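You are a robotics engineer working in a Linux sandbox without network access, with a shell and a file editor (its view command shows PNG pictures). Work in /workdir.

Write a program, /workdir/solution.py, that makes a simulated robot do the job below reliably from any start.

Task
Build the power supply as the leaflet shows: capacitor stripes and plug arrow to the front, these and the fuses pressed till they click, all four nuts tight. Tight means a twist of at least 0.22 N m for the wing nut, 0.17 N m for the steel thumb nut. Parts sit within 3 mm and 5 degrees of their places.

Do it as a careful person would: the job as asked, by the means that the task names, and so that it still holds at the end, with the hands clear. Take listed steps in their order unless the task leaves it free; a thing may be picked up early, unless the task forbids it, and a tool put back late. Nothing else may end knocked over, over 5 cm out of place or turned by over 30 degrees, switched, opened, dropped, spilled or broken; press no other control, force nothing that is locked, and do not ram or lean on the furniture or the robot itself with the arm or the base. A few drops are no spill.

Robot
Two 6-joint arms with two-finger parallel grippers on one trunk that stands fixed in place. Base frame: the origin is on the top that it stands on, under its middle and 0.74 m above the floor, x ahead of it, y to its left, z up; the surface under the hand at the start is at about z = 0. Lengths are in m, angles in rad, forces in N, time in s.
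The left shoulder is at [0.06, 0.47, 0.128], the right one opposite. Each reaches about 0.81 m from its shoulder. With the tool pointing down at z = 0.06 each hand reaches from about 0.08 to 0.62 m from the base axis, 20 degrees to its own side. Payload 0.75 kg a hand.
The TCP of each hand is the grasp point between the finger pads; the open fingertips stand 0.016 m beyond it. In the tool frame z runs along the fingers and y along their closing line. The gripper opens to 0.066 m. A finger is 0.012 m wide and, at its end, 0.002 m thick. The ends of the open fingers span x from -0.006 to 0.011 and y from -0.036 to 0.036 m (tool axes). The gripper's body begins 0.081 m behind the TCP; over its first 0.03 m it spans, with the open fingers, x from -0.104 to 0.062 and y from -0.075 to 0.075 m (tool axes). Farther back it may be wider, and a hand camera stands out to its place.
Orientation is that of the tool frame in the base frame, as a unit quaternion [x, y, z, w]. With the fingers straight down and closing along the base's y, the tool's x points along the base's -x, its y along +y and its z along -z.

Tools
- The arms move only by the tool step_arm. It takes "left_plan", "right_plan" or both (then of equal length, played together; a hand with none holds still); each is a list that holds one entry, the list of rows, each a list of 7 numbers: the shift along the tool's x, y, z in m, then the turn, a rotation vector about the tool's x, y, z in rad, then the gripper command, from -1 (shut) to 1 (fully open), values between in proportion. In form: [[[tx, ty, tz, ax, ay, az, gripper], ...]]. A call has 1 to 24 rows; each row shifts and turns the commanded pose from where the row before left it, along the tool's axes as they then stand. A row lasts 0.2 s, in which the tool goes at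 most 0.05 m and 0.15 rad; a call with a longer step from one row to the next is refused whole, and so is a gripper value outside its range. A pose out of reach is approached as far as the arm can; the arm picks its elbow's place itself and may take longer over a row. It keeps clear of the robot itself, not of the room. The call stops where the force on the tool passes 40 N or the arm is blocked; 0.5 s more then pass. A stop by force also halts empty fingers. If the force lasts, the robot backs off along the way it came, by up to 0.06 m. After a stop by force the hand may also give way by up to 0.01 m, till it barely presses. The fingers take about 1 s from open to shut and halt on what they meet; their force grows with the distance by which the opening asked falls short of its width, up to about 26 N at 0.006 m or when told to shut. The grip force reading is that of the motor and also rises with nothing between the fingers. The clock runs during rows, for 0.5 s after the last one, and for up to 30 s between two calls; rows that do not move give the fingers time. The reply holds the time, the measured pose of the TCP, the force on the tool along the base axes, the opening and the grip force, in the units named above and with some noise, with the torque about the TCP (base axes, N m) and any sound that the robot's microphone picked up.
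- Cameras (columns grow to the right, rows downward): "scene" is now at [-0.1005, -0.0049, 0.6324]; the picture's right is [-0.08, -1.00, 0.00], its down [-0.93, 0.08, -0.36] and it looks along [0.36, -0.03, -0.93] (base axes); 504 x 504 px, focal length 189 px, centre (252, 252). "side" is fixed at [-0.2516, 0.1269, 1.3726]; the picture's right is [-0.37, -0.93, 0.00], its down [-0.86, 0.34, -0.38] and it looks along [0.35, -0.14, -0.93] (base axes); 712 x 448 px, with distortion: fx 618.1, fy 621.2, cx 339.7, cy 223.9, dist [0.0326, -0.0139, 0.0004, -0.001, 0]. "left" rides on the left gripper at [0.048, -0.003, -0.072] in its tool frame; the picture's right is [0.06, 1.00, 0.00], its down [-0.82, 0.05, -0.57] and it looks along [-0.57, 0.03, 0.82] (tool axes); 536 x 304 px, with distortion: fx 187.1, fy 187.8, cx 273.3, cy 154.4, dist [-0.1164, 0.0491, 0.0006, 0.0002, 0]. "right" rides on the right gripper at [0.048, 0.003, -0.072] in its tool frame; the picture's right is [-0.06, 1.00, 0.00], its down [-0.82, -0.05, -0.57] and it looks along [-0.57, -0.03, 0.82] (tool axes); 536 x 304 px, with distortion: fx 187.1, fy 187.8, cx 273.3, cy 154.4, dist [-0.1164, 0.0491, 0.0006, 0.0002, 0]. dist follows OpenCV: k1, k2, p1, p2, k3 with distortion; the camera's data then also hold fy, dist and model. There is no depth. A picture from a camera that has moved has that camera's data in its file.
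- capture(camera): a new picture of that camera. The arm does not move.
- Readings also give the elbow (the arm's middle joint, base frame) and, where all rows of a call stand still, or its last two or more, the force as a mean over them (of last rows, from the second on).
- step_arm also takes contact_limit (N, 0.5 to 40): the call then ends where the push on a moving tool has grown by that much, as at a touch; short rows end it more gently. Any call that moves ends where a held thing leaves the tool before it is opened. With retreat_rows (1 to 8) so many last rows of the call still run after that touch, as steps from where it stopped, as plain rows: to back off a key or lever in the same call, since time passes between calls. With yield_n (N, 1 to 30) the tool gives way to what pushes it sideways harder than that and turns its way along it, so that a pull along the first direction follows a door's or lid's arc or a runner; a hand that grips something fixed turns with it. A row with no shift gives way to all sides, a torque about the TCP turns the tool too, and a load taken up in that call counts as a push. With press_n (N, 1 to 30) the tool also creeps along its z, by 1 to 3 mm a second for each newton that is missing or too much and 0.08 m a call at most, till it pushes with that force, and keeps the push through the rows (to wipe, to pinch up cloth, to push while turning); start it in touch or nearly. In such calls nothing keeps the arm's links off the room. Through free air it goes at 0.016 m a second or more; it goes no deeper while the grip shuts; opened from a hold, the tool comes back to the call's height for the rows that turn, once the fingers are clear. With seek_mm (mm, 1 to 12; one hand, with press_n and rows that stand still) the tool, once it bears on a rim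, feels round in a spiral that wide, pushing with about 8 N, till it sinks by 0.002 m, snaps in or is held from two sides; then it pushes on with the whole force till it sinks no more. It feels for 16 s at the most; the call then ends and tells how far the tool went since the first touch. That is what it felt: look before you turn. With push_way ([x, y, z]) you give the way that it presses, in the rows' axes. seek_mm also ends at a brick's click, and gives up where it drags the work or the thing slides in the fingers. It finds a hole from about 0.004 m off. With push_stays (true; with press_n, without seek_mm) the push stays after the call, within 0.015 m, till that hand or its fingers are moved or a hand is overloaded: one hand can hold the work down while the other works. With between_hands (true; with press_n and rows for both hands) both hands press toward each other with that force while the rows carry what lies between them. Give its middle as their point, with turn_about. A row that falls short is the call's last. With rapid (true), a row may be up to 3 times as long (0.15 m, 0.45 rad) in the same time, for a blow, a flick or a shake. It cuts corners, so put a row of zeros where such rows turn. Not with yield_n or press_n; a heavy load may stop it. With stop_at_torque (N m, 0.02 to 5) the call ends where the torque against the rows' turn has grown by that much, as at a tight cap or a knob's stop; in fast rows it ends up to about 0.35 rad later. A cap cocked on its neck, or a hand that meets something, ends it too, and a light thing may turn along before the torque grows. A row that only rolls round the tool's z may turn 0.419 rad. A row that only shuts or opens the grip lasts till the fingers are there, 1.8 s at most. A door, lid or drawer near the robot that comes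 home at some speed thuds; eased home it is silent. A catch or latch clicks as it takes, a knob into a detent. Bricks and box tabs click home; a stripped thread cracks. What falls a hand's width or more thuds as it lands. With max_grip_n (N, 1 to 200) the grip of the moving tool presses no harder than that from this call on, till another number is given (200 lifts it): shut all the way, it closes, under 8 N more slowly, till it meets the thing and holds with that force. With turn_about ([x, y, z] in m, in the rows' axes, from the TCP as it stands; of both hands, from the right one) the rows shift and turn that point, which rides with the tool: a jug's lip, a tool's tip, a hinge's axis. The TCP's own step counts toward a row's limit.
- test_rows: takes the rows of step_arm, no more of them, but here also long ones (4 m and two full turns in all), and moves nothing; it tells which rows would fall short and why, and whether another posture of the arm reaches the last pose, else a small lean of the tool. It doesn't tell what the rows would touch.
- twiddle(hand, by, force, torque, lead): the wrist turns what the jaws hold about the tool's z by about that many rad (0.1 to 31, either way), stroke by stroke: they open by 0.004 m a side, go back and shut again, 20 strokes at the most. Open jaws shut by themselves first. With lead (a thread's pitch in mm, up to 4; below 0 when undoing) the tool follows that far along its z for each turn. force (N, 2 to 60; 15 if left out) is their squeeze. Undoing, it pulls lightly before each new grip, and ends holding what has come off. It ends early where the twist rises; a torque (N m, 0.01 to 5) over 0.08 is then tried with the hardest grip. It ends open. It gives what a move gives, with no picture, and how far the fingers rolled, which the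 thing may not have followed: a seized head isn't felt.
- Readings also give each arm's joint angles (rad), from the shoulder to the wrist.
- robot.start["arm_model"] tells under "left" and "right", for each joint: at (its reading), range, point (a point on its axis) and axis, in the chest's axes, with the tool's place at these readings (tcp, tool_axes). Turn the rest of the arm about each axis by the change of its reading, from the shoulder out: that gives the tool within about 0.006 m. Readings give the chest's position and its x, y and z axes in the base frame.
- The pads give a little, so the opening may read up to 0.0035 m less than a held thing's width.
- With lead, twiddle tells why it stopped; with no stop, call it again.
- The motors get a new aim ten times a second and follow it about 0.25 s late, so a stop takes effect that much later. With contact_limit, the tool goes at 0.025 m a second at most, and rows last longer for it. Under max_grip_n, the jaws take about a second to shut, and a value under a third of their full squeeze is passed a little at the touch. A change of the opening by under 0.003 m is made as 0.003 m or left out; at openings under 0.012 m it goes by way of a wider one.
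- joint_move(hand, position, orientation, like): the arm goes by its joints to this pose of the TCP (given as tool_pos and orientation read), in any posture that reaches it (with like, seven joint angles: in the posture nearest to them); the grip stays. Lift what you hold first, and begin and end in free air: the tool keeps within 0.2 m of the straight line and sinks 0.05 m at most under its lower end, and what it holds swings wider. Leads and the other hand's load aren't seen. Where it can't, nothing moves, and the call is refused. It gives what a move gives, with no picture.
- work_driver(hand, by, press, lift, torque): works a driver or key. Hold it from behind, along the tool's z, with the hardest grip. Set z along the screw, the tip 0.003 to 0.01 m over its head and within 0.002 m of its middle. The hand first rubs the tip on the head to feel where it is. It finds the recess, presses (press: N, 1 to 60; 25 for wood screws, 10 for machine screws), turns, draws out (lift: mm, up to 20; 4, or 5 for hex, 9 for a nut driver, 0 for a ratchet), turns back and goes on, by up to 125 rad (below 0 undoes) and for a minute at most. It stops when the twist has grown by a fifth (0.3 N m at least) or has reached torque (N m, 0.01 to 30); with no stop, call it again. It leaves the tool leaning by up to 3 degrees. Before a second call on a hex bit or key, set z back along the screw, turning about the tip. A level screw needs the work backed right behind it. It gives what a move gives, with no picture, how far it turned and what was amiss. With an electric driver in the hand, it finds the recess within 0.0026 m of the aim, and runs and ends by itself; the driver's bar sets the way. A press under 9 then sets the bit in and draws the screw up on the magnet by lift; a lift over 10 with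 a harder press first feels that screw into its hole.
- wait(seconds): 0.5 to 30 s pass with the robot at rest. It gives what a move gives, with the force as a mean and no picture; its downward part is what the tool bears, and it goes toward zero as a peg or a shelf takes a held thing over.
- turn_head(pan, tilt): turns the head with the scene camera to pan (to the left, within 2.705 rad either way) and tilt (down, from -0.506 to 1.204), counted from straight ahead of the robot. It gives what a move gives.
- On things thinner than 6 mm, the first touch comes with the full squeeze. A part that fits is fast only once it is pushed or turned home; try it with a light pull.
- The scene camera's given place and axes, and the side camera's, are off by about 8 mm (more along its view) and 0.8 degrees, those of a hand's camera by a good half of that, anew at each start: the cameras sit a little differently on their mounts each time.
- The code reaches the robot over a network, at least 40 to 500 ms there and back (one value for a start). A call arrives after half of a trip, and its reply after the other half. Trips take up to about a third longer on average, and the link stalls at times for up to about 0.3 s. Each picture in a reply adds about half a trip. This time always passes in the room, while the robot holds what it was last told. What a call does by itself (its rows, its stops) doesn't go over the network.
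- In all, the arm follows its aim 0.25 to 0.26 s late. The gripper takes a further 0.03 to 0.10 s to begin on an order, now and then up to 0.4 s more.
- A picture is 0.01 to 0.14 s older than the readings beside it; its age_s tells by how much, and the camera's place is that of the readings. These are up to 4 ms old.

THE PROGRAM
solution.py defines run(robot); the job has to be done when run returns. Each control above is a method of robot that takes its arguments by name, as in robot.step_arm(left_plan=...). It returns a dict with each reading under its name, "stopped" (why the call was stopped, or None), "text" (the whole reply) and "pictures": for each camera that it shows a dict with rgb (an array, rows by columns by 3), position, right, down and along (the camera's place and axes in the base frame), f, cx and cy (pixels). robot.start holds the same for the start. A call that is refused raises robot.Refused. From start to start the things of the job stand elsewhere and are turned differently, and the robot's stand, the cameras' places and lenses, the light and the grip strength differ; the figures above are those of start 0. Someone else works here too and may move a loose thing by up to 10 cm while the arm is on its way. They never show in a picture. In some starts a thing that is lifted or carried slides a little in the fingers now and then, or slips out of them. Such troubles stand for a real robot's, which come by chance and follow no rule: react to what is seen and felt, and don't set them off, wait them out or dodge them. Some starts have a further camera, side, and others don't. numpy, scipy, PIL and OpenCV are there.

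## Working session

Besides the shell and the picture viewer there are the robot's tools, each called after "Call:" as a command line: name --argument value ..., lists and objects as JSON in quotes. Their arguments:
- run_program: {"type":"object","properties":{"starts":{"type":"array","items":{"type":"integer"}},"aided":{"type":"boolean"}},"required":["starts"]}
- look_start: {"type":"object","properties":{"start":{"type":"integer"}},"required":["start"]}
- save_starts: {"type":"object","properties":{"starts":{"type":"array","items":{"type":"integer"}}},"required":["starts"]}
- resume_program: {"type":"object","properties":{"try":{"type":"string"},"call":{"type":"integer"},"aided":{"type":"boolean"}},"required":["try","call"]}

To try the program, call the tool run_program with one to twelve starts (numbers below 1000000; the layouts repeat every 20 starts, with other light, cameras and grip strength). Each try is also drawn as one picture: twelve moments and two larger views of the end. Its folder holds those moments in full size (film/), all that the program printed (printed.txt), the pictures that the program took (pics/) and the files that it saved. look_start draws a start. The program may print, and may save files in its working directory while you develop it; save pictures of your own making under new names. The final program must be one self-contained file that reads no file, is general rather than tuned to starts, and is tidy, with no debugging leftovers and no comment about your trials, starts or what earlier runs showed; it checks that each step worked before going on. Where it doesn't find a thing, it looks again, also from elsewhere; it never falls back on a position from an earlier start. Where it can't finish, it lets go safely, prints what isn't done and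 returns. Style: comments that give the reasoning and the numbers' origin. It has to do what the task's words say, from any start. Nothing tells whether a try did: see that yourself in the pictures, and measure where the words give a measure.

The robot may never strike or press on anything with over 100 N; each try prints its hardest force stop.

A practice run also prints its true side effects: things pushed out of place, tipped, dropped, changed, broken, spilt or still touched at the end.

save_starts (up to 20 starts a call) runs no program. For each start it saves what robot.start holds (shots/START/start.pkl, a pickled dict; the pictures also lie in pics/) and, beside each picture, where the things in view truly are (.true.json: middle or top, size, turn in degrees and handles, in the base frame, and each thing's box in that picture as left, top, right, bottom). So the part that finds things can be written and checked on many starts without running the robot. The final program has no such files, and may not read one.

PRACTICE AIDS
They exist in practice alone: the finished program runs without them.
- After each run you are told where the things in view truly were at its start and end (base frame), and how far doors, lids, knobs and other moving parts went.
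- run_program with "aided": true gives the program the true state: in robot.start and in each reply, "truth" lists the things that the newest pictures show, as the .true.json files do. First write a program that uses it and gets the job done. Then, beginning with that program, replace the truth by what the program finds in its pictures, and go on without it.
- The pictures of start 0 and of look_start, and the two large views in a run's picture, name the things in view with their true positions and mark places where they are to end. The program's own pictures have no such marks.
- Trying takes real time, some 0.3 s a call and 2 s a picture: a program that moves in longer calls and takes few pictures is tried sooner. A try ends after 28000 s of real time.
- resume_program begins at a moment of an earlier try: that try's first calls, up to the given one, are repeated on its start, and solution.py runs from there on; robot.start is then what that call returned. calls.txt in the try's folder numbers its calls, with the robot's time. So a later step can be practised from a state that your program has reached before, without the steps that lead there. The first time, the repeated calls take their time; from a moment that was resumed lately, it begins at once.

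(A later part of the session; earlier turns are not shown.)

```bash
cd /workdir && cat dev/build.py && cat src/a_base.py src/b_shape.py src/c_kinds.py
```

```text
"""build.py [dev tail file] : joins src/*.py into solution.py (dev build with log, or final without)"""
import sys,glob,re
def source():
    return ''.join(open(f).read() for f in sorted(glob.glob('/workdir/src/*.py')))
if __name__=='__main__':
    s=source()
    if len(sys.argv)>1: s+=open('/workdir/dev/tail.py').read()+open('/workdir/dev/state.py').read()+(open(sys.argv[1]).read() if sys.argv[1]!='-' else '')
    else: s=re.sub(r'^ *TRACE\(.*\n','',s,flags=re.M).rstrip()+'\n'
    open('/workdir/solution.py','w').write(s);compile(s,'solution.py','exec');print(len(s.split('\n')),'lines')
"""Builds the power supply in the leaflet's order.

The arms' readings are off by some mm and degrees, while the holes leave about half a mm of play.
So the hands' cameras measure everything: a model of each part's edges is fitted to the pictures,
and one filter learns from these fits both where the parts are and what the arms' errors are. What
error is left is taken care of by touch: short steps down, and a fresh try where a part stalls.

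Every step is checked: a grip by the fingers' opening and a picture, a fit by the depth reached,
a push fit by its click, and a nut by the twist that the wrist bears.
"""
import cv2
import numpy as np
from scipy.spatial.transform import Rotation

# ---------------------------------------------------------------------------------------------
# Poses. Lengths are in mm throughout; only the calls to the robot are in m.
# ---------------------------------------------------------------------------------------------
X, Y, Z = np.eye(3)
DOWN = np.diag([-1.0, 1.0, -1.0])  # fingers straight down, closing along the base's y


class Failed(Exception):
    """A step that could not be brought to its end."""


def turn(vector):
    return cv2.Rodrigues(np.asarray(vector, float))[0]


def turn_of(matrix):
    return Rotation.from_matrix(matrix).as_rotvec()


def pose(place=(0, 0, 0), axes=np.eye(3)):
    result = np.eye(4)
    result[:3, :3], result[:3, 3] = axes, place
    return result


def inverse(frame):
    return pose(-frame[:3, 3] @ frame[:3, :3], frame[:3, :3].T)


def carry(frame, points):
    """Points given in a frame, in the frame's parent."""
    return np.asarray(points, float) @ frame[:3, :3].T + frame[:3, 3]


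def nudged(frame, step):
    """The frame shifted and turned by six numbers along its own axes."""
    return frame @ pose(step[:3], turn(step[3:]))


def raised(frame, height):
    return pose(height * Z) @ frame


def backed(tool, distance):
    return tool @ pose(-distance * Z)


def spun(frame, angle):
    return frame @ pose(axes=turn(Z * angle))


def heading(frame):
    return np.arctan2(frame[1, 0], frame[0, 0])


def wrapped(angle, period=2 * np.pi):
    return (angle + period / 2) % period - period / 2


def length(vectors):
    return np.linalg.norm(vectors, axis=-1)


def unit(vectors):
    return vectors / (length(vectors)[..., None] + 1e-12)


def dot(a, b):
    return (a * b).sum(-1)


# ---------------------------------------------------------------------------------------------
# What the parts look like.
# ---------------------------------------------------------------------------------------------
# A cue weighs log red, green and blue, so that it does not depend on the exposure. It falls
# from the inner side of an edge to the outer one.
LIGHT = np.array([0.34, 0.33, 0.33])
WARM = np.array([1.0, 0.0, -1.0])  # anything against the blue tray
RED = np.array([1.0, -1.0, 0.0])
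GREEN = np.array([-0.3, 1.0, -0.7])
YELLOW = np.array([-0.2, 1.0, -0.8])
VIOLET = np.array([0.8, -2.0, 1.2])
ANY, FAR, NEAR = 0, -1, 1  # an edge counts always, or only on the side away from / toward the camera


class Shape:
    """A kind of thing in its own frame (z up): edges to measure it by, solids that hide and block."""

    def __init__(self):
        self.edges = np.zeros((0, 15))  # point, tangent, outward, cue, rod radius, side, curve number
        self.solids = np.zeros((0, 7))  # middle, half sizes, 1 for an upright cylinder / 0 for a box
        self.curves = 0

    def _curve(self, points, tangent, outward, cue, radius, side):
        rows = np.zeros((len(points), 15))
        rows[:, :3], rows[:, 3:6], rows[:, 6:9] = points, tangent, outward
        rows[:, 9:] = *cue, radius, side, self.curves
        self.edges = np.vstack([self.edges, rows])
        self.curves += 1

    def line(self, a, b, outward, cue, side=ANY, radius=0.0):
        span = np.subtract(b, a, dtype=float)
        points = np.linspace(a, b, int(3 + length(span) / 4))
        self._curve(points, unit(span), outward, cue, radius, side)

    def rod(self, a, b, radius, cue):
        """The two outlines of a cylinder, which move round it with the view."""
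        self.line(a, b, 0, cue, radius=radius)
        self.line(b, a, 0, cue, radius=radius)

    def ring(self, middle, radius, cue, side=ANY):
        angle = np.linspace(0, 2 * np.pi, int(14 + 1.5 * radius), endpoint=False)
        outward = np.c_[np.cos(angle), np.sin(angle), 0 * angle]
        self._curve(middle + radius * outward, np.cross(Z, outward), outward, cue, 0, side)

    def arc(self, middle, radius, outward, cue, side=ANY):
        """The top third of a circle about x or, with a radius below 0, its bottom third."""
        angle = np.linspace(-1, 1, 7)
        spokes = np.c_[0 * angle, np.sin(angle), np.cos(angle)]
        self._curve(middle + radius * spokes, np.cross(X, spokes), outward, cue, 0, side)

    def frame(self, middle, half_x, half_y, cue, side=ANY, corner=1.5):
        """A level rectangle, without so many mm at each corner."""
        for out, along, reach, half in ((X, Y, half_x, half_y), (Y, X, half_y, half_x)):
            for sign in (1, -1):
                centre, run = middle + sign * reach * out, (half - corner) * along
                self.line(centre - run, centre + run, sign * out, cue, side)

    def box(self, x, y, half_x, half_y, low, high, is_round=0):
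        row = x, y, (low + high) / 2, half_x, half_y, (high - low) / 2, is_round
        self.solids = np.vstack([self.solids, row])

    def drum(self, x, y, radius, low, high):
        self.box(x, y, radius, radius, low, high, 1)

    def seen_from(self, eye):
        """The edge points, their outward directions and which of them count from this eye."""
        point, tangent, outward = self.edges[:, :3], self.edges[:, 3:6], self.edges[:, 6:9]
        radius, side = self.edges[:, 12:13], self.edges[:, 13]
        across = np.cross(tangent, eye - point)
        outward = np.where(radius > 0, unit(across), outward)
        grazing = np.sqrt(np.maximum(1 - (radius / (length(across)[..., None] + 1e-9)) ** 2, 0.1))
        point = point + outward * radius / grazing
        return point, outward, side * dot(eye - point, outward) >= 0


class Kind(Shape):
    """A shape with what is needed to find it and to take it.

    count    how many the leaflet lists
    rests    heights of its origin over the tray's floor: on its holder, if it has one, and off it
    radius   of a circle round it, seen from above
    period   the turn about z after which it looks the same (0 if it is round)
    width    what the fingers span; they close along its y, on the last of its solids
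    tips     the height in its frame down to which the fingertips go
    face     the height of the face that it is searched by
    marks    (cue, region, other region, contrast): the cue is that much higher in the first region
    """

    def __init__(self, name, count, rests, radius, period, width, tips, face, marks):
        super().__init__()
        self.name, self.count, self.rests, self.radius, self.period = name, count, rests, radius, period
        self.width, self.tips, self.face, self.marks = width, tips, face, marks

    @property
    def top(self):
        return (self.solids[:, 2] + self.solids[:, 5]).max()


def band(inner, outer):
    return lambda x, y: (np.hypot(x, y) >= inner) & (np.hypot(x, y) <= outer)


def patch(half_x, half_y, *middles):
    return lambda x, y: np.any([(abs(x - a) <= half_x) & (abs(y - b) <= half_y) for a, b in middles], 0)


# All dimensions below are the kit's own, measured by fitting these edges to close pictures. The
# contrasts are typical ones; a search accepts about half of them.
FLOOR = 5.0  # the tray's floor over the table
BOLTS = [(-37, 72), (37, 72)]  # on the chassis, whose origin is the middle of its plate's top
BOLT_TOP = 40.7
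BOARD_PLACE = np.array([0.0, -39.0, 14.0])
CORNERS = [(-53, 53), (53, -53), (53, 53), (-53, -53)]  # the board's holes; the first two get the nuts
STUD_TOPS = [24.0, 24.0, 20.5, 20.5]
BOARD_TOP = 1.8  # on the board, whose origin is the middle of its underside
FUSE_CLIPS = [(-27, 22), (-27, -22)]
CAPACITOR_RINGS = [(30, 22), (30, -22)]
PLUG_SOCKET = (-48, -14)


def chassis_kind():
    sides, middle = patch(60, 6, (0, 126), (0, -126)), patch(60, 8, (0, 98), (0, -98))
    kind = Kind("chassis", 1, [9], 140, np.pi, 0, 0, 0, [
        (WARM, middle, sides, 0.7),
        (WARM, patch(6, 90, (64, 0)), patch(5, 90, (90, 0)), 0.7),
        (LIGHT, patch(60, 100, (0, 0)), sides, 0.5)])
    kind.line((76.6, -88, 0), (76.6, 88, 0), X, WARM, FAR)
    kind.line((-76.6, -105, 0), (-76.6, 105, 0), -X, LIGHT, FAR)
    kind.line((-76.5, -105, 20.4), (-76.5, 105, 20.4), -X, LIGHT, NEAR)  # the front panel's top
    for sign in (1, -1):
        kind.line((-55, sign * 111.6, 0), (55, sign * 111.6, 0), sign * Y, WARM, FAR)
        kind.line((-55, sign * 112, 0), (55, sign * 112, 0), sign * Y, LIGHT, NEAR)
    posts = [(x, y, BOLT_TOP, 2.75) for x, y in BOLTS]
    posts += [(x, y + BOARD_PLACE[1], top, 2.35) for (x, y), top in zip(CORNERS, STUD_TOPS)]
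    for x, y, top, radius in posts:
        kind.rod((x, y, 2), (x, y, top - 4), radius, -LIGHT)
        kind.drum(x, y, radius, 0, top)
    kind.box(0, 0, 76.6, 111.6, -9, 0)
    kind.box(-78, 0, 1.5, 112, -9, 20.4)
    kind.box(-94, -25, 15, 65, -9, 10)  # the display and the controls
    return kind


def board_kind():
    kind = Kind("board", 1, [10, 0], 87, 2 * np.pi, 48, 13, BOARD_TOP, [
        (GREEN, patch(4, 45, (55, 0), (-55, 0)), patch(2, 45, (66, 0), (-66, 0)), 0.5),
        (GREEN, patch(45, 4, (0, 55), (0, -55)), patch(45, 2, (0, 66), (0, -66)), 0.5),
        (LIGHT, patch(18, 36, (-38, 0)), patch(18, 36, (30, 0)), 0.4)])
    kind.frame(1.9 * Z, 60.8, 60.8, GREEN, FAR, 4)
    kind.frame(1.0 * Z, 60.8, 60.8, GREEN, NEAR, 4)
    for x, y in CORNERS:
        kind.ring(np.array([x, y, 1.6]), 3.1, -GREEN)
    socket = np.array([*PLUG_SOCKET, 8.8])
    kind.frame(socket, 8.8, 14.8, LIGHT)
    kind.frame(socket, 6.4, 12.4, -LIGHT)
    kind.box(*PLUG_SOCKET, 8.8, 14.8, 0, 8.8)
    for x, y in CAPACITOR_RINGS:
        kind.ring(np.array([x, y, 6.3]), 15.2, -GREEN, FAR)
        kind.drum(x, y, 15.2, 0, 6.3)
    for x, y in FUSE_CLIPS:
        for end in (y - 12.5, y + 12.5):
            kind.box(x, end, 6.5, 3, 0, 9.6)
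            for sign in (1, -1):
                kind.line((x + sign * 6.5, end - 2, 9.6), (x + sign * 6.5, end + 2, 9.6), sign * X, -GREEN, FAR)
    kind.box(0, 0, 60.8, 60.8, 1, BOARD_TOP)
    kind.box(0, 0, 7, 24, 0, 32)  # the heat sink, by which it is carried
    return kind


def washer_kind(name, radius, cue, contrast):
    outside = band(radius + 2, radius + 6)
    kind = Kind(name, 2, [9, 0], radius, 0, 2 * radius, -4, 3, [
        (cue, band(radius - 6, radius - 2), outside, contrast),
        (cue, band(6, 11), outside, contrast)])
    kind.ring(2.9 * Z, radius, cue, FAR)
    kind.ring(2.0 * Z, radius, cue, NEAR)
    kind.ring(2.9 * Z, 3.5, -cue, NEAR)
    kind.drum(0, 0, radius - 0.5, 0, 2.9)
    return kind


def transformer_kind():
    kind = Kind("transformer", 2, [0], 29, 0, 58, 7, 27, [
        (RED, band(16, 24), band(5, 11), 0.7),
        (RED, band(16, 24), band(36, 42), 1.0)])
    kind.ring(27.1 * Z, 3.66, -LIGHT)
    kind.ring(27.1 * Z, 12.9, -WARM)
    kind.ring(25.7 * Z, 27.6, WARM, FAR)
    kind.ring(20.1 * Z, 29.1, RED, NEAR)  # copper over the yellow band
    kind.drum(0, 0, 29, 0, 20)
    kind.drum(0, 0, 25, 0, 25.7)
    return kind


def wing_nut_kind():
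    """Its wings lie along its x. It is taken by the hub: fingers that slide off the wings' ends undo it."""
    tray = patch(8, 3, (0, 12), (0, -12))
    kind = Kind("wing nut", 2, [0], 17, np.pi, 13.6, 3, 9, [
        (LIGHT, band(3.8, 6), band(0, 2.2), 1.0),
        (WARM, band(3.8, 6), tray, 0.6),
        (WARM, patch(4, 1.5, (12, 0), (-12, 0)), tray, 0.35)])
    kind.ring(8.9 * Z, 3.03, -LIGHT)
    kind.ring(8.9 * Z, 6.8, WARM, FAR)
    for end in (1, -1):
        for sign in (1, -1):
            kind.line((end * 8, sign * 1.45, 10.5), (end * 11, sign * 1.45, 15.5), sign * Y, WARM)
            kind.line((end * 12, sign * 1.45, 16.7), (end * 15, sign * 1.45, 16.7), sign * Y, WARM)
        kind.box(end * 14.3, 0, 2.7, 1.45, 9, 16.7)
        kind.box(end * 9, 0, 2.7, 1.45, 3, 10)
    kind.drum(0, 0, 6.8, 0, 8.9)
    return kind


def spacer_kind():
    kind = Kind("spacer", 4, [0], 6.5, 0, 13, 2.5, 14, [
        (LIGHT, band(3.5, 5.7), band(0, 2), 1.0),
        (LIGHT, band(3.5, 5.7), band(8, 11), 0.6)])
    kind.ring(14 * Z, 2.8, -LIGHT)
    kind.ring(14 * Z, 6.55, WARM, FAR)
    kind.ring(0.2 * Z, 6.55, WARM, NEAR)
    kind.drum(0, 0, 6.5, 0, 14)
    return kind


def thumb_nut_kind():
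    kind = Kind("thumb nut", 2, [0], 12, 0, 24, 3, 14, [
        (LIGHT, band(4, 10), band(0, 1.8), 1.0),
        (WARM, band(8, 10.5), band(14, 18), 0.6)])
    kind.ring(14 * Z, 2.52, -LIGHT)
    kind.ring(14 * Z, 11.6, WARM)
    kind.drum(0, 0, 11.6, 0, 14)
    return kind


def fuse_kind():
    glass, beside = patch(8, 2, (0, 0)), patch(7, 1.5, (0, 6), (0, -6))
    kind = Kind("fuse", 2, [11, 3], 16, np.pi, 6, -4.5, 1, [
        (LIGHT, glass, beside, 0.45),
        (WARM, glass, beside, 0.5),
        (GREEN, glass, beside, 0.16),  # unlike its pink cradle
        (LIGHT, patch(2, 2, (13, 0), (-13, 0)), patch(2, 2, (20, 0), (-20, 0)), 0.5)])
    kind.rod((-15, 0, 0), (15, 0, 0), 2.8, LIGHT)
    for sign in (1, -1):
        kind.line((sign * 16, -1.2, 2.8), (sign * 16, 1.2, 2.8), sign * X, LIGHT)
    kind.box(0, 0, 15.9, 2, -3, 2)
    return kind


def capacitor_kind():
    """Its stripe is on its -x side, so it is the right way round when it lies along the board's axes."""
    kind = Kind("capacitor", 2, [0], 12.5, 2 * np.pi, 25, 24, 40, [
        (LIGHT, band(0, 8.5), band(10.5, 12.2), 0.7),
        (WARM, band(0, 8.5), band(10.5, 12.2), 0.6),
        (LIGHT, patch(1, 2.5, (-11, 0)), band(10.5, 12.2), 0.6)])
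    kind.ring(40 * Z, 9.65, LIGHT)
    kind.ring(39.5 * Z, 12.3, -LIGHT, FAR)
    kind.rod((0, 0, 9), (0, 0, 37), 12.3, -LIGHT)
    for sign in (1, -1):
        kind.line((-11.2, sign * 5.45, 9), (-11.2, sign * 5.45, 35), sign * Y, WARM)
        kind.line((-10.2, sign * 2.6, 40), (-11.6, sign * 2.6, 40), sign * Y, LIGHT)  # its notch in the rim
    kind.drum(0, 0, 12.3, 0, 39.5)
    return kind


def plug_kind():
    """Its arrow points along its -x."""
    body = patch(4, 2, (0, 8.5), (0, -8.5))
    kind = Kind("plug", 1, [0], 13.5, 2 * np.pi, 24, 10, 22, [
        (RED, body, band(19, 23), 1.0),
        (RED, body, patch(2, 1.5, (1, 0)), 0.6),
        (RED, patch(1, 1, (-3, 3.2), (-3, -3.2)), patch(1, 1, (2.7, 3), (2.7, -3)), 0.45)])
    kind.frame(22 * Z, 5.7, 11.75, RED, FAR)
    kind.frame(0.4 * Z, 5.7, 11.75, RED, NEAR)
    arrow = np.array([[-4.5, 0, 22], [3.85, -5, 22], [3.85, 5, 22]])
    for a, b in zip(arrow, np.roll(arrow, -1, 0)):
        kind.line(a + 0.15 * (b - a), b - 0.15 * (b - a), unit(np.cross(b - a, Z)), -RED)
    kind.box(0, 0, 5.7, 11.75, 0, 22)
    return kind


def flipped_nut_kind():
    kind = Kind("thumb nut", 1, [0], 12, 0, 24, 2.5, 11, THUMB_NUT.marks)
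    kind.ring(14 * Z, 2.52, -LIGHT)
    kind.ring(9.7 * Z, 11.6, WARM)
    kind.drum(0, 0, 5.5, 9.7, 14)
    kind.drum(0, 0, 11.6, 0, 9.7)
    return kind


def lying_kind(upright, radius, period, cue, contrast, mirrors=(), hub=0.0):
    """A round part on its side, with its top toward +x. Ends of bare metal mirror the tray, and so don't show."""
    half, axis = upright.face / 2, radius * Z
    body = patch(half - hub / 2 - 1, radius - 2, (hub / 2, 0))
    # Spacers stand in a group and may fall against each other, so their opposite sides count together.
    around = [patch(*size, *np.outer(signs, place)) for signs in ([(1, -1)] if upright is SPACER else [1, -1])
              for size, place in (((half, 1), (0, 1.25 * radius + 0.5)), ((1, radius), (half + 3, 0)))]
    kind = Kind(upright.name, 1, [0], np.hypot(half, radius), period, upright.width, radius - 4.5, radius,
                [(cue, body, region, contrast) for region in around])
    for end, x in ((1, half), (-1, hub - half)):
        kind.arc(axis + x * X, radius, end * X, cue, ANY if end in mirrors else FAR)
        if end not in mirrors:
            kind.arc(axis + x * X, -radius, end * X, cue, NEAR)
    if hub:
        kind.arc(axis - half * X, 5.5, -X, cue)
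    kind.rod(axis + (hub - half + 1) * X, axis + (half - 1) * X, radius, cue)
    kind.box(hub / 2, 0, half - hub / 2, 0.2 * radius, 0, 2 * radius)
    kind.box(hub / 2, 0, half - hub / 2, 0.7 * radius, 0.3 * radius, 1.7 * radius)
    return kind


CHASSIS, BOARD, TRANSFORMER = chassis_kind(), board_kind(), transformer_kind()
PAD, DISC = washer_kind("pad", 26, RED, 1.2), washer_kind("clamp disc", 23, YELLOW, 0.9)
WING_NUT, THUMB_NUT, SPACER = wing_nut_kind(), thumb_nut_kind(), spacer_kind()
FUSE, CAPACITOR, PLUG = fuse_kind(), capacitor_kind(), plug_kind()
# Only these parts tip over when they fall. Each way to lie leads to another by a quarter turn back about y.
NUT_ON_EDGE = lying_kind(THUMB_NUT, 11.4, 2 * np.pi, WARM, 0.7, mirrors=(1, -1), hub=4.3)
RIGHTED = {flipped_nut_kind(): NUT_ON_EDGE,
           NUT_ON_EDGE: THUMB_NUT,
           lying_kind(SPACER, 6.5, np.pi, WARM, 0.7): SPACER,
           lying_kind(CAPACITOR, 12.4, 2 * np.pi, VIOLET, 0.2, mirrors=(1,)): CAPACITOR}
# The most telling kinds are searched first, and their places are then ruled out for the others.
LOOSE_KINDS = [BOARD, TRANSFORMER, PAD, DISC, PLUG, THUMB_NUT, CAPACITOR, WING_NUT, SPACER, FUSE]

# A finger as its hand's camera sees it, in the tool's frame with y counted from its inner face.
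FINGER_OUTLINE = np.array([[-34, 9, -66], [-19.7, 5.3, -30.7], [-1.8, 0.4, 17.1], [6.6, 1.5, 18.2],
                           [14.3, 17.8, -18], [20.5, 25, -36], [22, 90, -36], [-34, 90, -66]])
TIP = 16.0  # the fingertips stand so far beyond the TCP
```

```bash
cd /workdir && cat src/d_view.py src/e_arm.py
```

```text
# ---------------------------------------------------------------------------------------------
# Pictures.
# ---------------------------------------------------------------------------------------------
class View:
    """One picture with its lens; a hand's picture also keeps the arm's state."""

    def __init__(self, picture, arm=None):
        self.rgb = picture["rgb"].astype(np.float32)
        self.focal = np.array([picture["f"], picture.get("fy", picture["f"])])
        self.centre = np.array([picture["cx"], picture["cy"]]) - 0.5  # pixel middles are whole numbers
        self.bend = picture.get("dist", np.zeros(5))
        axes = np.array([picture["right"], picture["down"], picture["along"]]).T
        self.told = pose(1000 * np.asarray(picture["position"]), turn(turn_of(axes)))
        self.arm, self.fingers = arm, None
        if arm:
            self.joints, self.opening = arm.joints, arm.opening

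    def locate(self):
        """Takes the joints from the camera's told place, which is newer than the last readings."""
        self.joints = self.arm.solve(self.told @ inverse(self.arm.told_mount), self.joints, true=False)
        self.fingers = None

    def pixels(self, points):
        """Where points of the camera's frame lie in the picture (OpenCV's lens model)."""
        k1, k2, p1, p2, k3 = self.bend
        depth = np.maximum(points[..., 2], 1.0)
        x, y = points[..., 0] / depth, points[..., 1] / depth
        r = x * x + y * y
        gain = 1 + r * (k1 + r * (k2 + r * k3))
        bent = [x * gain + 2 * p1 * x * y + p2 * (r + 2 * x * x), y * gain + p1 * (r + 2 * y * y) + 2 * p2 * x * y]
        return np.stack(bent, -1) * self.focal + self.centre

    def colours(self, pixels):
        grid = np.clip(pixels, -9, 9999).astype(np.float32)
        return np.maximum(cv2.remap(self.rgb, grid, None, cv2.INTER_CUBIC, borderMode=cv2.BORDER_REPLICATE), 0)

    def blackness(self, pixels):
        """1 in and beside wide black patches, which mostly are the robot's own arms, and else 0."""
        wide = cv2.erode((self.rgb.max(2) < 55).astype(np.uint8), np.ones((5, 5)))
        return cv2.remap(cv2.dilate(wide, np.ones((13, 13))), pixels.astype(np.float32), None, cv2.INTER_NEAREST)

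    @staticmethod
    def _cell(points):
        """A cell of a 900 x 600 raster without lens bend, in which the fingers' edges are straight."""
        return np.round(points[..., :2] / np.maximum(points[..., 2:], 1.0) * 200 + (450, 300)).astype(np.int32)

    def shows(self, points, pixels):
        """Which points of the camera's frame are inside the picture and clear of the fingers."""
        size = np.array(self.rgb.shape[1::-1])
        clear = (points[..., 2] > 15) & (pixels > 3).all(-1) & (pixels < size - 4).all(-1)
        if self.arm:
            if self.fingers is None:
                self.fingers = np.zeros((600, 900), np.uint8)
                for sign in (1, -1):
                    outline = (FINGER_OUTLINE + Y * self.opening / 2) * (1, sign, 1)
                    corners = [self._cell(carry(inverse(self.arm.mount()), outline))]
                    cv2.fillPoly(self.fingers, corners, 1)
                    cv2.polylines(self.fingers, corners, True, 1, 5)  # the blur reaches 2 px farther
            cell = np.clip(self._cell(points), 0, (899, 599))
            clear &= self.fingers[cell[..., 1], cell[..., 0]] == 0
        return clear

    def edge_offsets(self, pixels, normals, cues, reach):
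        """Per point, how far along its normal the edge with its cue lies, and whether there is one."""
        steps = np.arange(-reach - 2.5, reach + 2.51, 0.5)
        strip = self.colours(pixels[:, None] + normals[:, None] * steps[:, None])
        cue = dot(np.log(strip + 12), cues[:, None])  # 12 grey levels keep the grain of black in bounds
        fall = cue[:, 3:-7] - cue[:, 7:-3]
        sharp = length(strip[:, 4:-6] - strip[:, 6:-4])
        merit = np.maximum(fall, 0) * np.sqrt(sharp) * np.exp(-0.5 * (steps[5:-5] / reach) ** 2)
        best, each = merit.argmax(1), np.arange(len(pixels))
        # To a fraction of a pixel: the centroid of the slope of the colour that changes there.
        near = strip[each[:, None], best[:, None] + np.arange(1, 10)]
        slope = dot(near[:, :-2] - near[:, 2:], unit(near[:, 2] - near[:, 6])[:, None])
        weight = np.maximum(slope - 0.4 * slope.max(1, keepdims=True), 0) + 1e-9
        offset = steps[best + 5] + weight @ np.arange(-1.5, 1.6, 0.5) / weight.sum(1)
        return offset, (fall[each, best] > 0.09) & (slope.max(1) > 7)

    def edge_strengths(self, pixels, normals):
        """Per point, from -1 to 1, how much more the colour changes along its normal than across it.

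        This needs no cue, so it also serves where the background is unknown and metal mirrors it.
        """
        ways = np.stack([normals, normals[:, ::-1] * (1, -1)], 1)
        ahead, behind = (np.log(self.colours(pixels[:, None] + sign * 0.9 * ways) + 12) for sign in (1, -1))
        along, across = length(ahead - behind).T
        return (along - across) / (along + across + 0.4)

# ---------------------------------------------------------------------------------------------
# The arms.
# ---------------------------------------------------------------------------------------------
MOVING = [0, 1, 3, 4, 5, 6]  # the third of the seven readings is not a joint
# What makes the true hand differ from the read one, with its likely size: the zeros of the six
# joints, the shift and turn of the camera on its mount, and the shift and tilt of the arm's foot.
ERROR_SPREAD = np.array([0.015, 0.008, 0.006, 0.04, 0.04, 0.04, 4, 4, 6, 0.006, 0.006, 0.006,
                         8, 4, 3, 0.006, 0.006, 0.0001])
STIFFNESS = np.array([290, 290, 240, 100, 100, 30.0])  # N m / rad, from force readings against lag
SCATTER = np.array([1.3, 1.9, 2.6, 1.9, 3.4, 2.0]) / 1000  # rad, of where each joint stops after like moves


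class Arm:
    """Moves the true tool, given what is known of the errors, in spite of the joints' friction."""

    def __init__(self, robot, hand):
        self.robot, self.hand = robot, hand
        start, model = robot.start, robot.start["arm_model"][hand]
        chest = pose(1000 * np.array(start["chest position"]), turn(turn_of(np.transpose(start["chest axes"]))))
        self.zero, self.limits = np.array(model["at"])[MOVING], np.array(model["range"])[MOVING]
        self.points = carry(chest, 1000 * np.array(model["point"])[MOVING])
        self.axes = unit(np.array(model["axis"])[MOVING]) @ chest[:3, :3].T
        self.end = chest @ pose(1000 * np.array(model["tcp"]), turn(turn_of(np.transpose(model["tool_axes"]))))
        self.clockwise = np.sign(self.axes[5] @ self.end[:3, 2])  # the way of the last joint that tightens a nut
        self.errors = np.zeros(18)
        self.slot = None  # where its errors lie in the world's covariance
        self.joints = self.zero.copy()
        self.aim = None  # the commanded joints; the robot doesn't tell them
        self.friction = np.ones(6)  # relative to the typical one
        self.sense = np.zeros(6)  # the way each joint was last driven
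        self.lag_doubt = np.diag(np.repeat([0, 0.25 ** 2], 6))  # covariance of commanded pose and friction
        self.push = 0.0  # N, with which the tool is to bear down; below 0 for a load
        self.grip = 1.0
        self.first_rows = []  # to be played ahead of the next move
        self.clicked = False  # set by a click that is heard
        self.mounts = []
        self.read(start)
        self.lose_aim()

    # Kinematics

    def chain(self, joints):
        """The tool's pose, the joints' axes and points on them, without errors."""
        axes, points, frame = np.zeros((6, 3)), np.zeros((6, 3)), np.eye(4)
        for i, (axis, point) in enumerate(zip(self.axes, self.points)):
            axes[i], points[i] = frame[:3, :3] @ axis, carry(frame, point)
            spin = turn(axis * (joints[i] - self.zero[i]))
            frame = frame @ pose(point - spin @ point, spin)
        return frame @ self.end, axes, points

    def foot(self):
        tilt, shoulder = turn(self.errors[15:]), self.points[1]
        return pose(shoulder - tilt @ shoulder + self.errors[12:15], tilt)

    def tool(self, joints=None):
        """The true pose of the tool at these readings of the joints, or at the present ones."""
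        return self.foot() @ self.chain((self.joints if joints is None else joints) + self.errors[:6])[0]

    def mount(self):
        """The true pose of the camera in the tool's frame."""
        told = self.told_mount
        return pose(told[:3, 3] + self.errors[6:9], turn(self.errors[9:12]) @ told[:3, :3])

    def jacobian(self, joints, point):
        """The shift of a point that rides on the tool, and the tool's turn, per turn of each joint."""
        _, axes, points = self.chain(joints + self.errors[:6])
        axes = axes @ self.foot()[:3, :3].T
        return np.vstack([np.cross(axes, point - carry(self.foot(), points)).T, axes.T])

    def error_jacobian(self, joints, point):
        """The same for a point that rides on the camera, per change of each of the 18 errors."""
        tool, none = self.tool(joints), np.zeros((3, 3))
        axes, eye = tool[:3, :3], carry(tool, self.mount()[:3, 3])
        return np.hstack([self.jacobian(joints, point), np.block([
            [axes, np.cross(axes.T, point - eye).T, np.eye(3), np.cross(np.eye(3), point - self.points[1]).T],
            [none, axes, none, np.eye(3)]])])

    def solve(self, target, joints, true=True):
        """The joint readings, near the given ones, that bring the true (or the read) tool to a pose."""
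        offsets = self.errors[:6] if true else 0
        target = inverse(self.foot()) @ target if true else target
        joints = joints + offsets
        for _ in range(40):
            frame, axes, points = self.chain(joints)
            miss = np.r_[target[:3, 3] - frame[:3, 3], turn_of(target[:3, :3] @ frame[:3, :3].T)]
            step = np.linalg.solve(np.vstack([np.cross(axes, frame[:3, 3] - points).T, axes.T]), miss)
            joints = joints + step / max(1, abs(step).max() / 0.4)
            if abs(step).max() < 1e-4:
                return joints - offsets
        raise Failed(f"out of the {self.hand} arm's reach")

    def posture(self, target):
        """The joints for a pose, with the wrist's roll wound into its range."""
        joints = self.solve(target, self.joints)
        joints[5] = wrapped(joints[5])
        if (joints < self.limits[:, 0] + 0.06).any() or (joints > self.limits[:, 1] - 0.06).any():
            raise Failed(f"out of the {self.hand} arm's reach")
        return joints

    # Readings

    def read(self, reply):
        def get(name):
            return np.array(reply[f"{self.hand}_{name}"], float)

        self.reply = self.listen(reply)
        self.told = pose(1000 * get("tool_pos"), Rotation.from_quat(get("orientation")).as_matrix())
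        # The angles are rounded to 1 mrad, half a mm at the tool; the tool's pose refines them.
        coarse = get("joint angles")[MOVING]
        frame, axes, points = self.chain(coarse)
        weight = np.repeat([1 / 0.05, 1 / 0.0008], 3)
        slope = np.vstack([np.cross(axes, frame[:3, 3] - points).T, axes.T]) * weight[:, None]
        miss = np.r_[self.told[:3, 3] - frame[:3, 3], turn_of(self.told[:3, :3] @ frame[:3, :3].T)] * weight
        self.joints = coarse + np.linalg.solve(slope.T @ slope + np.eye(6) / 0.0004 ** 2, slope.T @ miss)
        self.force = get("mean force" if f"{self.hand}_mean force" in reply else "contact_force")
        self.torque = get("torque")
        self.opening = 1000 * float(get("grip_width"))

    def listen(self, reply):
        self.clicked |= any(sound in str(reply.get("heard")) for sound in ("snap", "click"))
        return reply

    def touches(self):
        """Whether the tool bears on something. On the way down through free air, friction reads as 1 to 3 N."""
        return self.force[2] - min(self.push, 0) > 3.5

    def tugs(self):
        """Whether the tool pulls at something. On the way up through free air, friction reads as 1 to 5 N."""
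        return self.force[2] - min(self.push, 0) < -6.0

    def wound(self):
        """How far the wrist is rolled from the middle of its range, the way that tightens a nut."""
        return self.clockwise * self.joints[5]

    def look(self):
        view = View(self.listen(self.robot.capture(camera=self.hand))["pictures"][self.hand], self)
        # The camera's told place on the hand: readings are rounded, so all pictures so far are averaged.
        self.mounts.append(inverse(self.told) @ view.told)
        if len(self.mounts) <= SURVEY_VIEWS:
            mean = np.mean(self.mounts, 0)
            self.told_mount = pose(mean[:3, 3], turn(turn_of(mean[:3, :3])))
        return view

    # Motion

    def lag(self, joints):
        """How far each joint's command leads it (rad): for the sag, and for the friction against either way.

        Both were fitted to readings in free air. The shoulder's grow with the weight's lever, for
        which the reaches of elbow and wrist stand.
        """
        frame, axes, points = self.chain(joints)
        lever = (points[2] + points[4] - 2 * points[1]) @ np.cross(axes[1], Z) / 1000
        sag = np.array([0, 3.3 - 28.6 * lever, -4, 0, 0, 0])
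        sag -= self.push * np.cross(axes, frame[:3, 3] - points)[:, 2] / STIFFNESS
        return sag / 1000, np.array([2.5, 5.2 + 13.7 * lever, 6.3, 1.8, 3.9, 2.6]) / 1000

    def command(self, joints, sense):
        sag, friction = self.lag(joints)
        return joints + sag + friction * self.friction * sense

    def send(self, aims, rest=0):
        """Plays commanded joints, one per row, then so many still rows. Tells whether all were played."""
        rows, last = [], self.chain(self.aim)[0]
        for aim in aims:
            frame = self.chain(aim)[0]
            step = inverse(last) @ frame
            shift, spin = step[:3, 3], turn_of(step[:3, :3])
            parts = int(max(length(shift) / 49, length(spin) / 0.149)) + 1  # a row's limits
            for part in range(parts):
                rows.append([*(shift / parts / 1000) @ turn(spin * part / parts), *spin / parts, self.grip])
            last, self.aim = frame, aim.copy()
        return self.play(rows + [[0, 0, 0, 0, 0, 0, self.grip]] * rest)

    def play(self, rows, **options):
        rows, self.first_rows = self.first_rows + rows, []
        for first in range(0, len(rows), 24):
            plan = [[float(number) for number in row] for row in rows[first:first + 24]]
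            self.read(self.robot.step_arm(**{f"{self.hand}_plan": [plan]}, **options))
            if self.reply["stopped"] or "out of reach" in self.reply["text"]:
                self.lose_aim()
                return False
        return True

    def lose_aim(self):
        """After a stop the robot commands about the pose that it is in."""
        self.sense = np.zeros(6)
        self.aim = self.command(self.joints, self.sense)
        slope = self.jacobian(self.joints, np.zeros(3)) * (0.002, 0.01, 0.006, 0.003, 0.005, 0.005)
        self.lag_doubt[:6, :6] += slope @ slope.T

    def follow(self, path, rest=0):
        """Drives the joints along a path. Each command leads by the friction against the way ahead."""
        path = np.array([self.joints, *path])
        senses, sense = [], self.sense
        for i in range(1, len(path)):
            ahead = path[min(i + 1, len(path) - 1)] - path[max(i - 2, 0)]
            sense = np.where(abs(ahead) > 0.0012, np.sign(ahead), 0.5 * sense)
            senses.append(sense)
        aims = [self.command(joints, sense) for joints, sense in zip(path[1:], senses)]
        if abs(senses[0] - self.sense)[1:3].max() > 0.6:
            # The big joints' slack is taken up first, or the wrist would swing out before they start.
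            aims.insert(0, self.command(path[0], 0.8 * senses[0]))
        self.sense = sense
        done = self.send(aims, rest)
        if done and self.push <= 0 and not self.touches():
            self.learn(path)
        return done

    def learn(self, path):
        """Corrects aim and friction by where the joints came to rest (a Kalman filter).

        Rows are steps from the last commanded pose, so an error in that pose stays one rigid shift and turn.
        """
        twist = self.jacobian(self.joints, np.zeros(3))
        drift = twist * (0.0006 + 0.002 * min(abs(path[-1] - path[0])[:5].max(), 1))
        self.lag_doubt[:6, :6] += drift @ drift.T
        friction = self.lag(self.joints)[1]
        driven = (([self.joints, path[-1]] - path[0]) * self.sense > 0.004).any(0) & (abs(self.sense) == 1)
        miss = self.aim - self.command(self.joints, self.sense)
        slope = np.hstack([np.linalg.inv(twist), np.diag(friction * self.sense)])
        expected = slope @ self.lag_doubt @ slope.T + np.diag((SCATTER + ~driven * friction) ** 2)
        gain = self.lag_doubt @ slope.T @ np.linalg.inv(expected)
        self.lag_doubt -= gain @ expected @ gain.T
        self.aim -= slope[:, :6] @ gain[:6] @ miss
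        self.friction = np.clip(self.friction + gain[6:] @ miss, 0.4, 2)

    def path(self, targets, step):
        """Joints along straight lines through true tool poses, so many mm apart."""
        path = [self.joints]
        for target in targets:
            first, last = path[-1], self.posture(target)
            start = self.tool(first)[:3, 3]
            count = int(max(length(target[:3, 3] - start) / step, length(last - first) / 0.135)) + 1
            for share in np.arange(1, count) / count:
                guess = first + share * (last - first)
                between = pose(start + share * (target[:3, 3] - start), self.tool(guess)[:3, :3])
                path.append(self.solve(between, guess))
            path.append(last)
        return path[1:]

    def move(self, *targets, step=35, rest=0):
        return self.follow(self.path(targets, step), rest)

    def roll(self, angle, pace=0.4, rest=0, **options):
        """Turns the last joint alone, above 0 clockwise from above. Tells whether it went all the way."""
        count = int(abs(angle) / pace) + 1
        self.aim[5] += self.clockwise * angle
        return self.play([[0, 0, 0, 0, 0, step, self.grip] for step in [angle / count] * count + [0] * rest], **options)

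    def relax(self, rest=0):
        """Takes the lead out of the command, so that the tool bears on nothing and gives way to all sides."""
        self.push, self.sense = 0.0, np.zeros(6)
        return self.send([self.command(self.joints, self.sense)], rest)

    def set_opening(self, opening, wait=True):
        """Takes effect with the next move, which may wait for the fingers."""
        self.grip = float(np.clip(opening / 33 - 1, -1, 1))
        self.first_rows = [[0, 0, 0, 0, 0, 0, self.grip]] * wait
```

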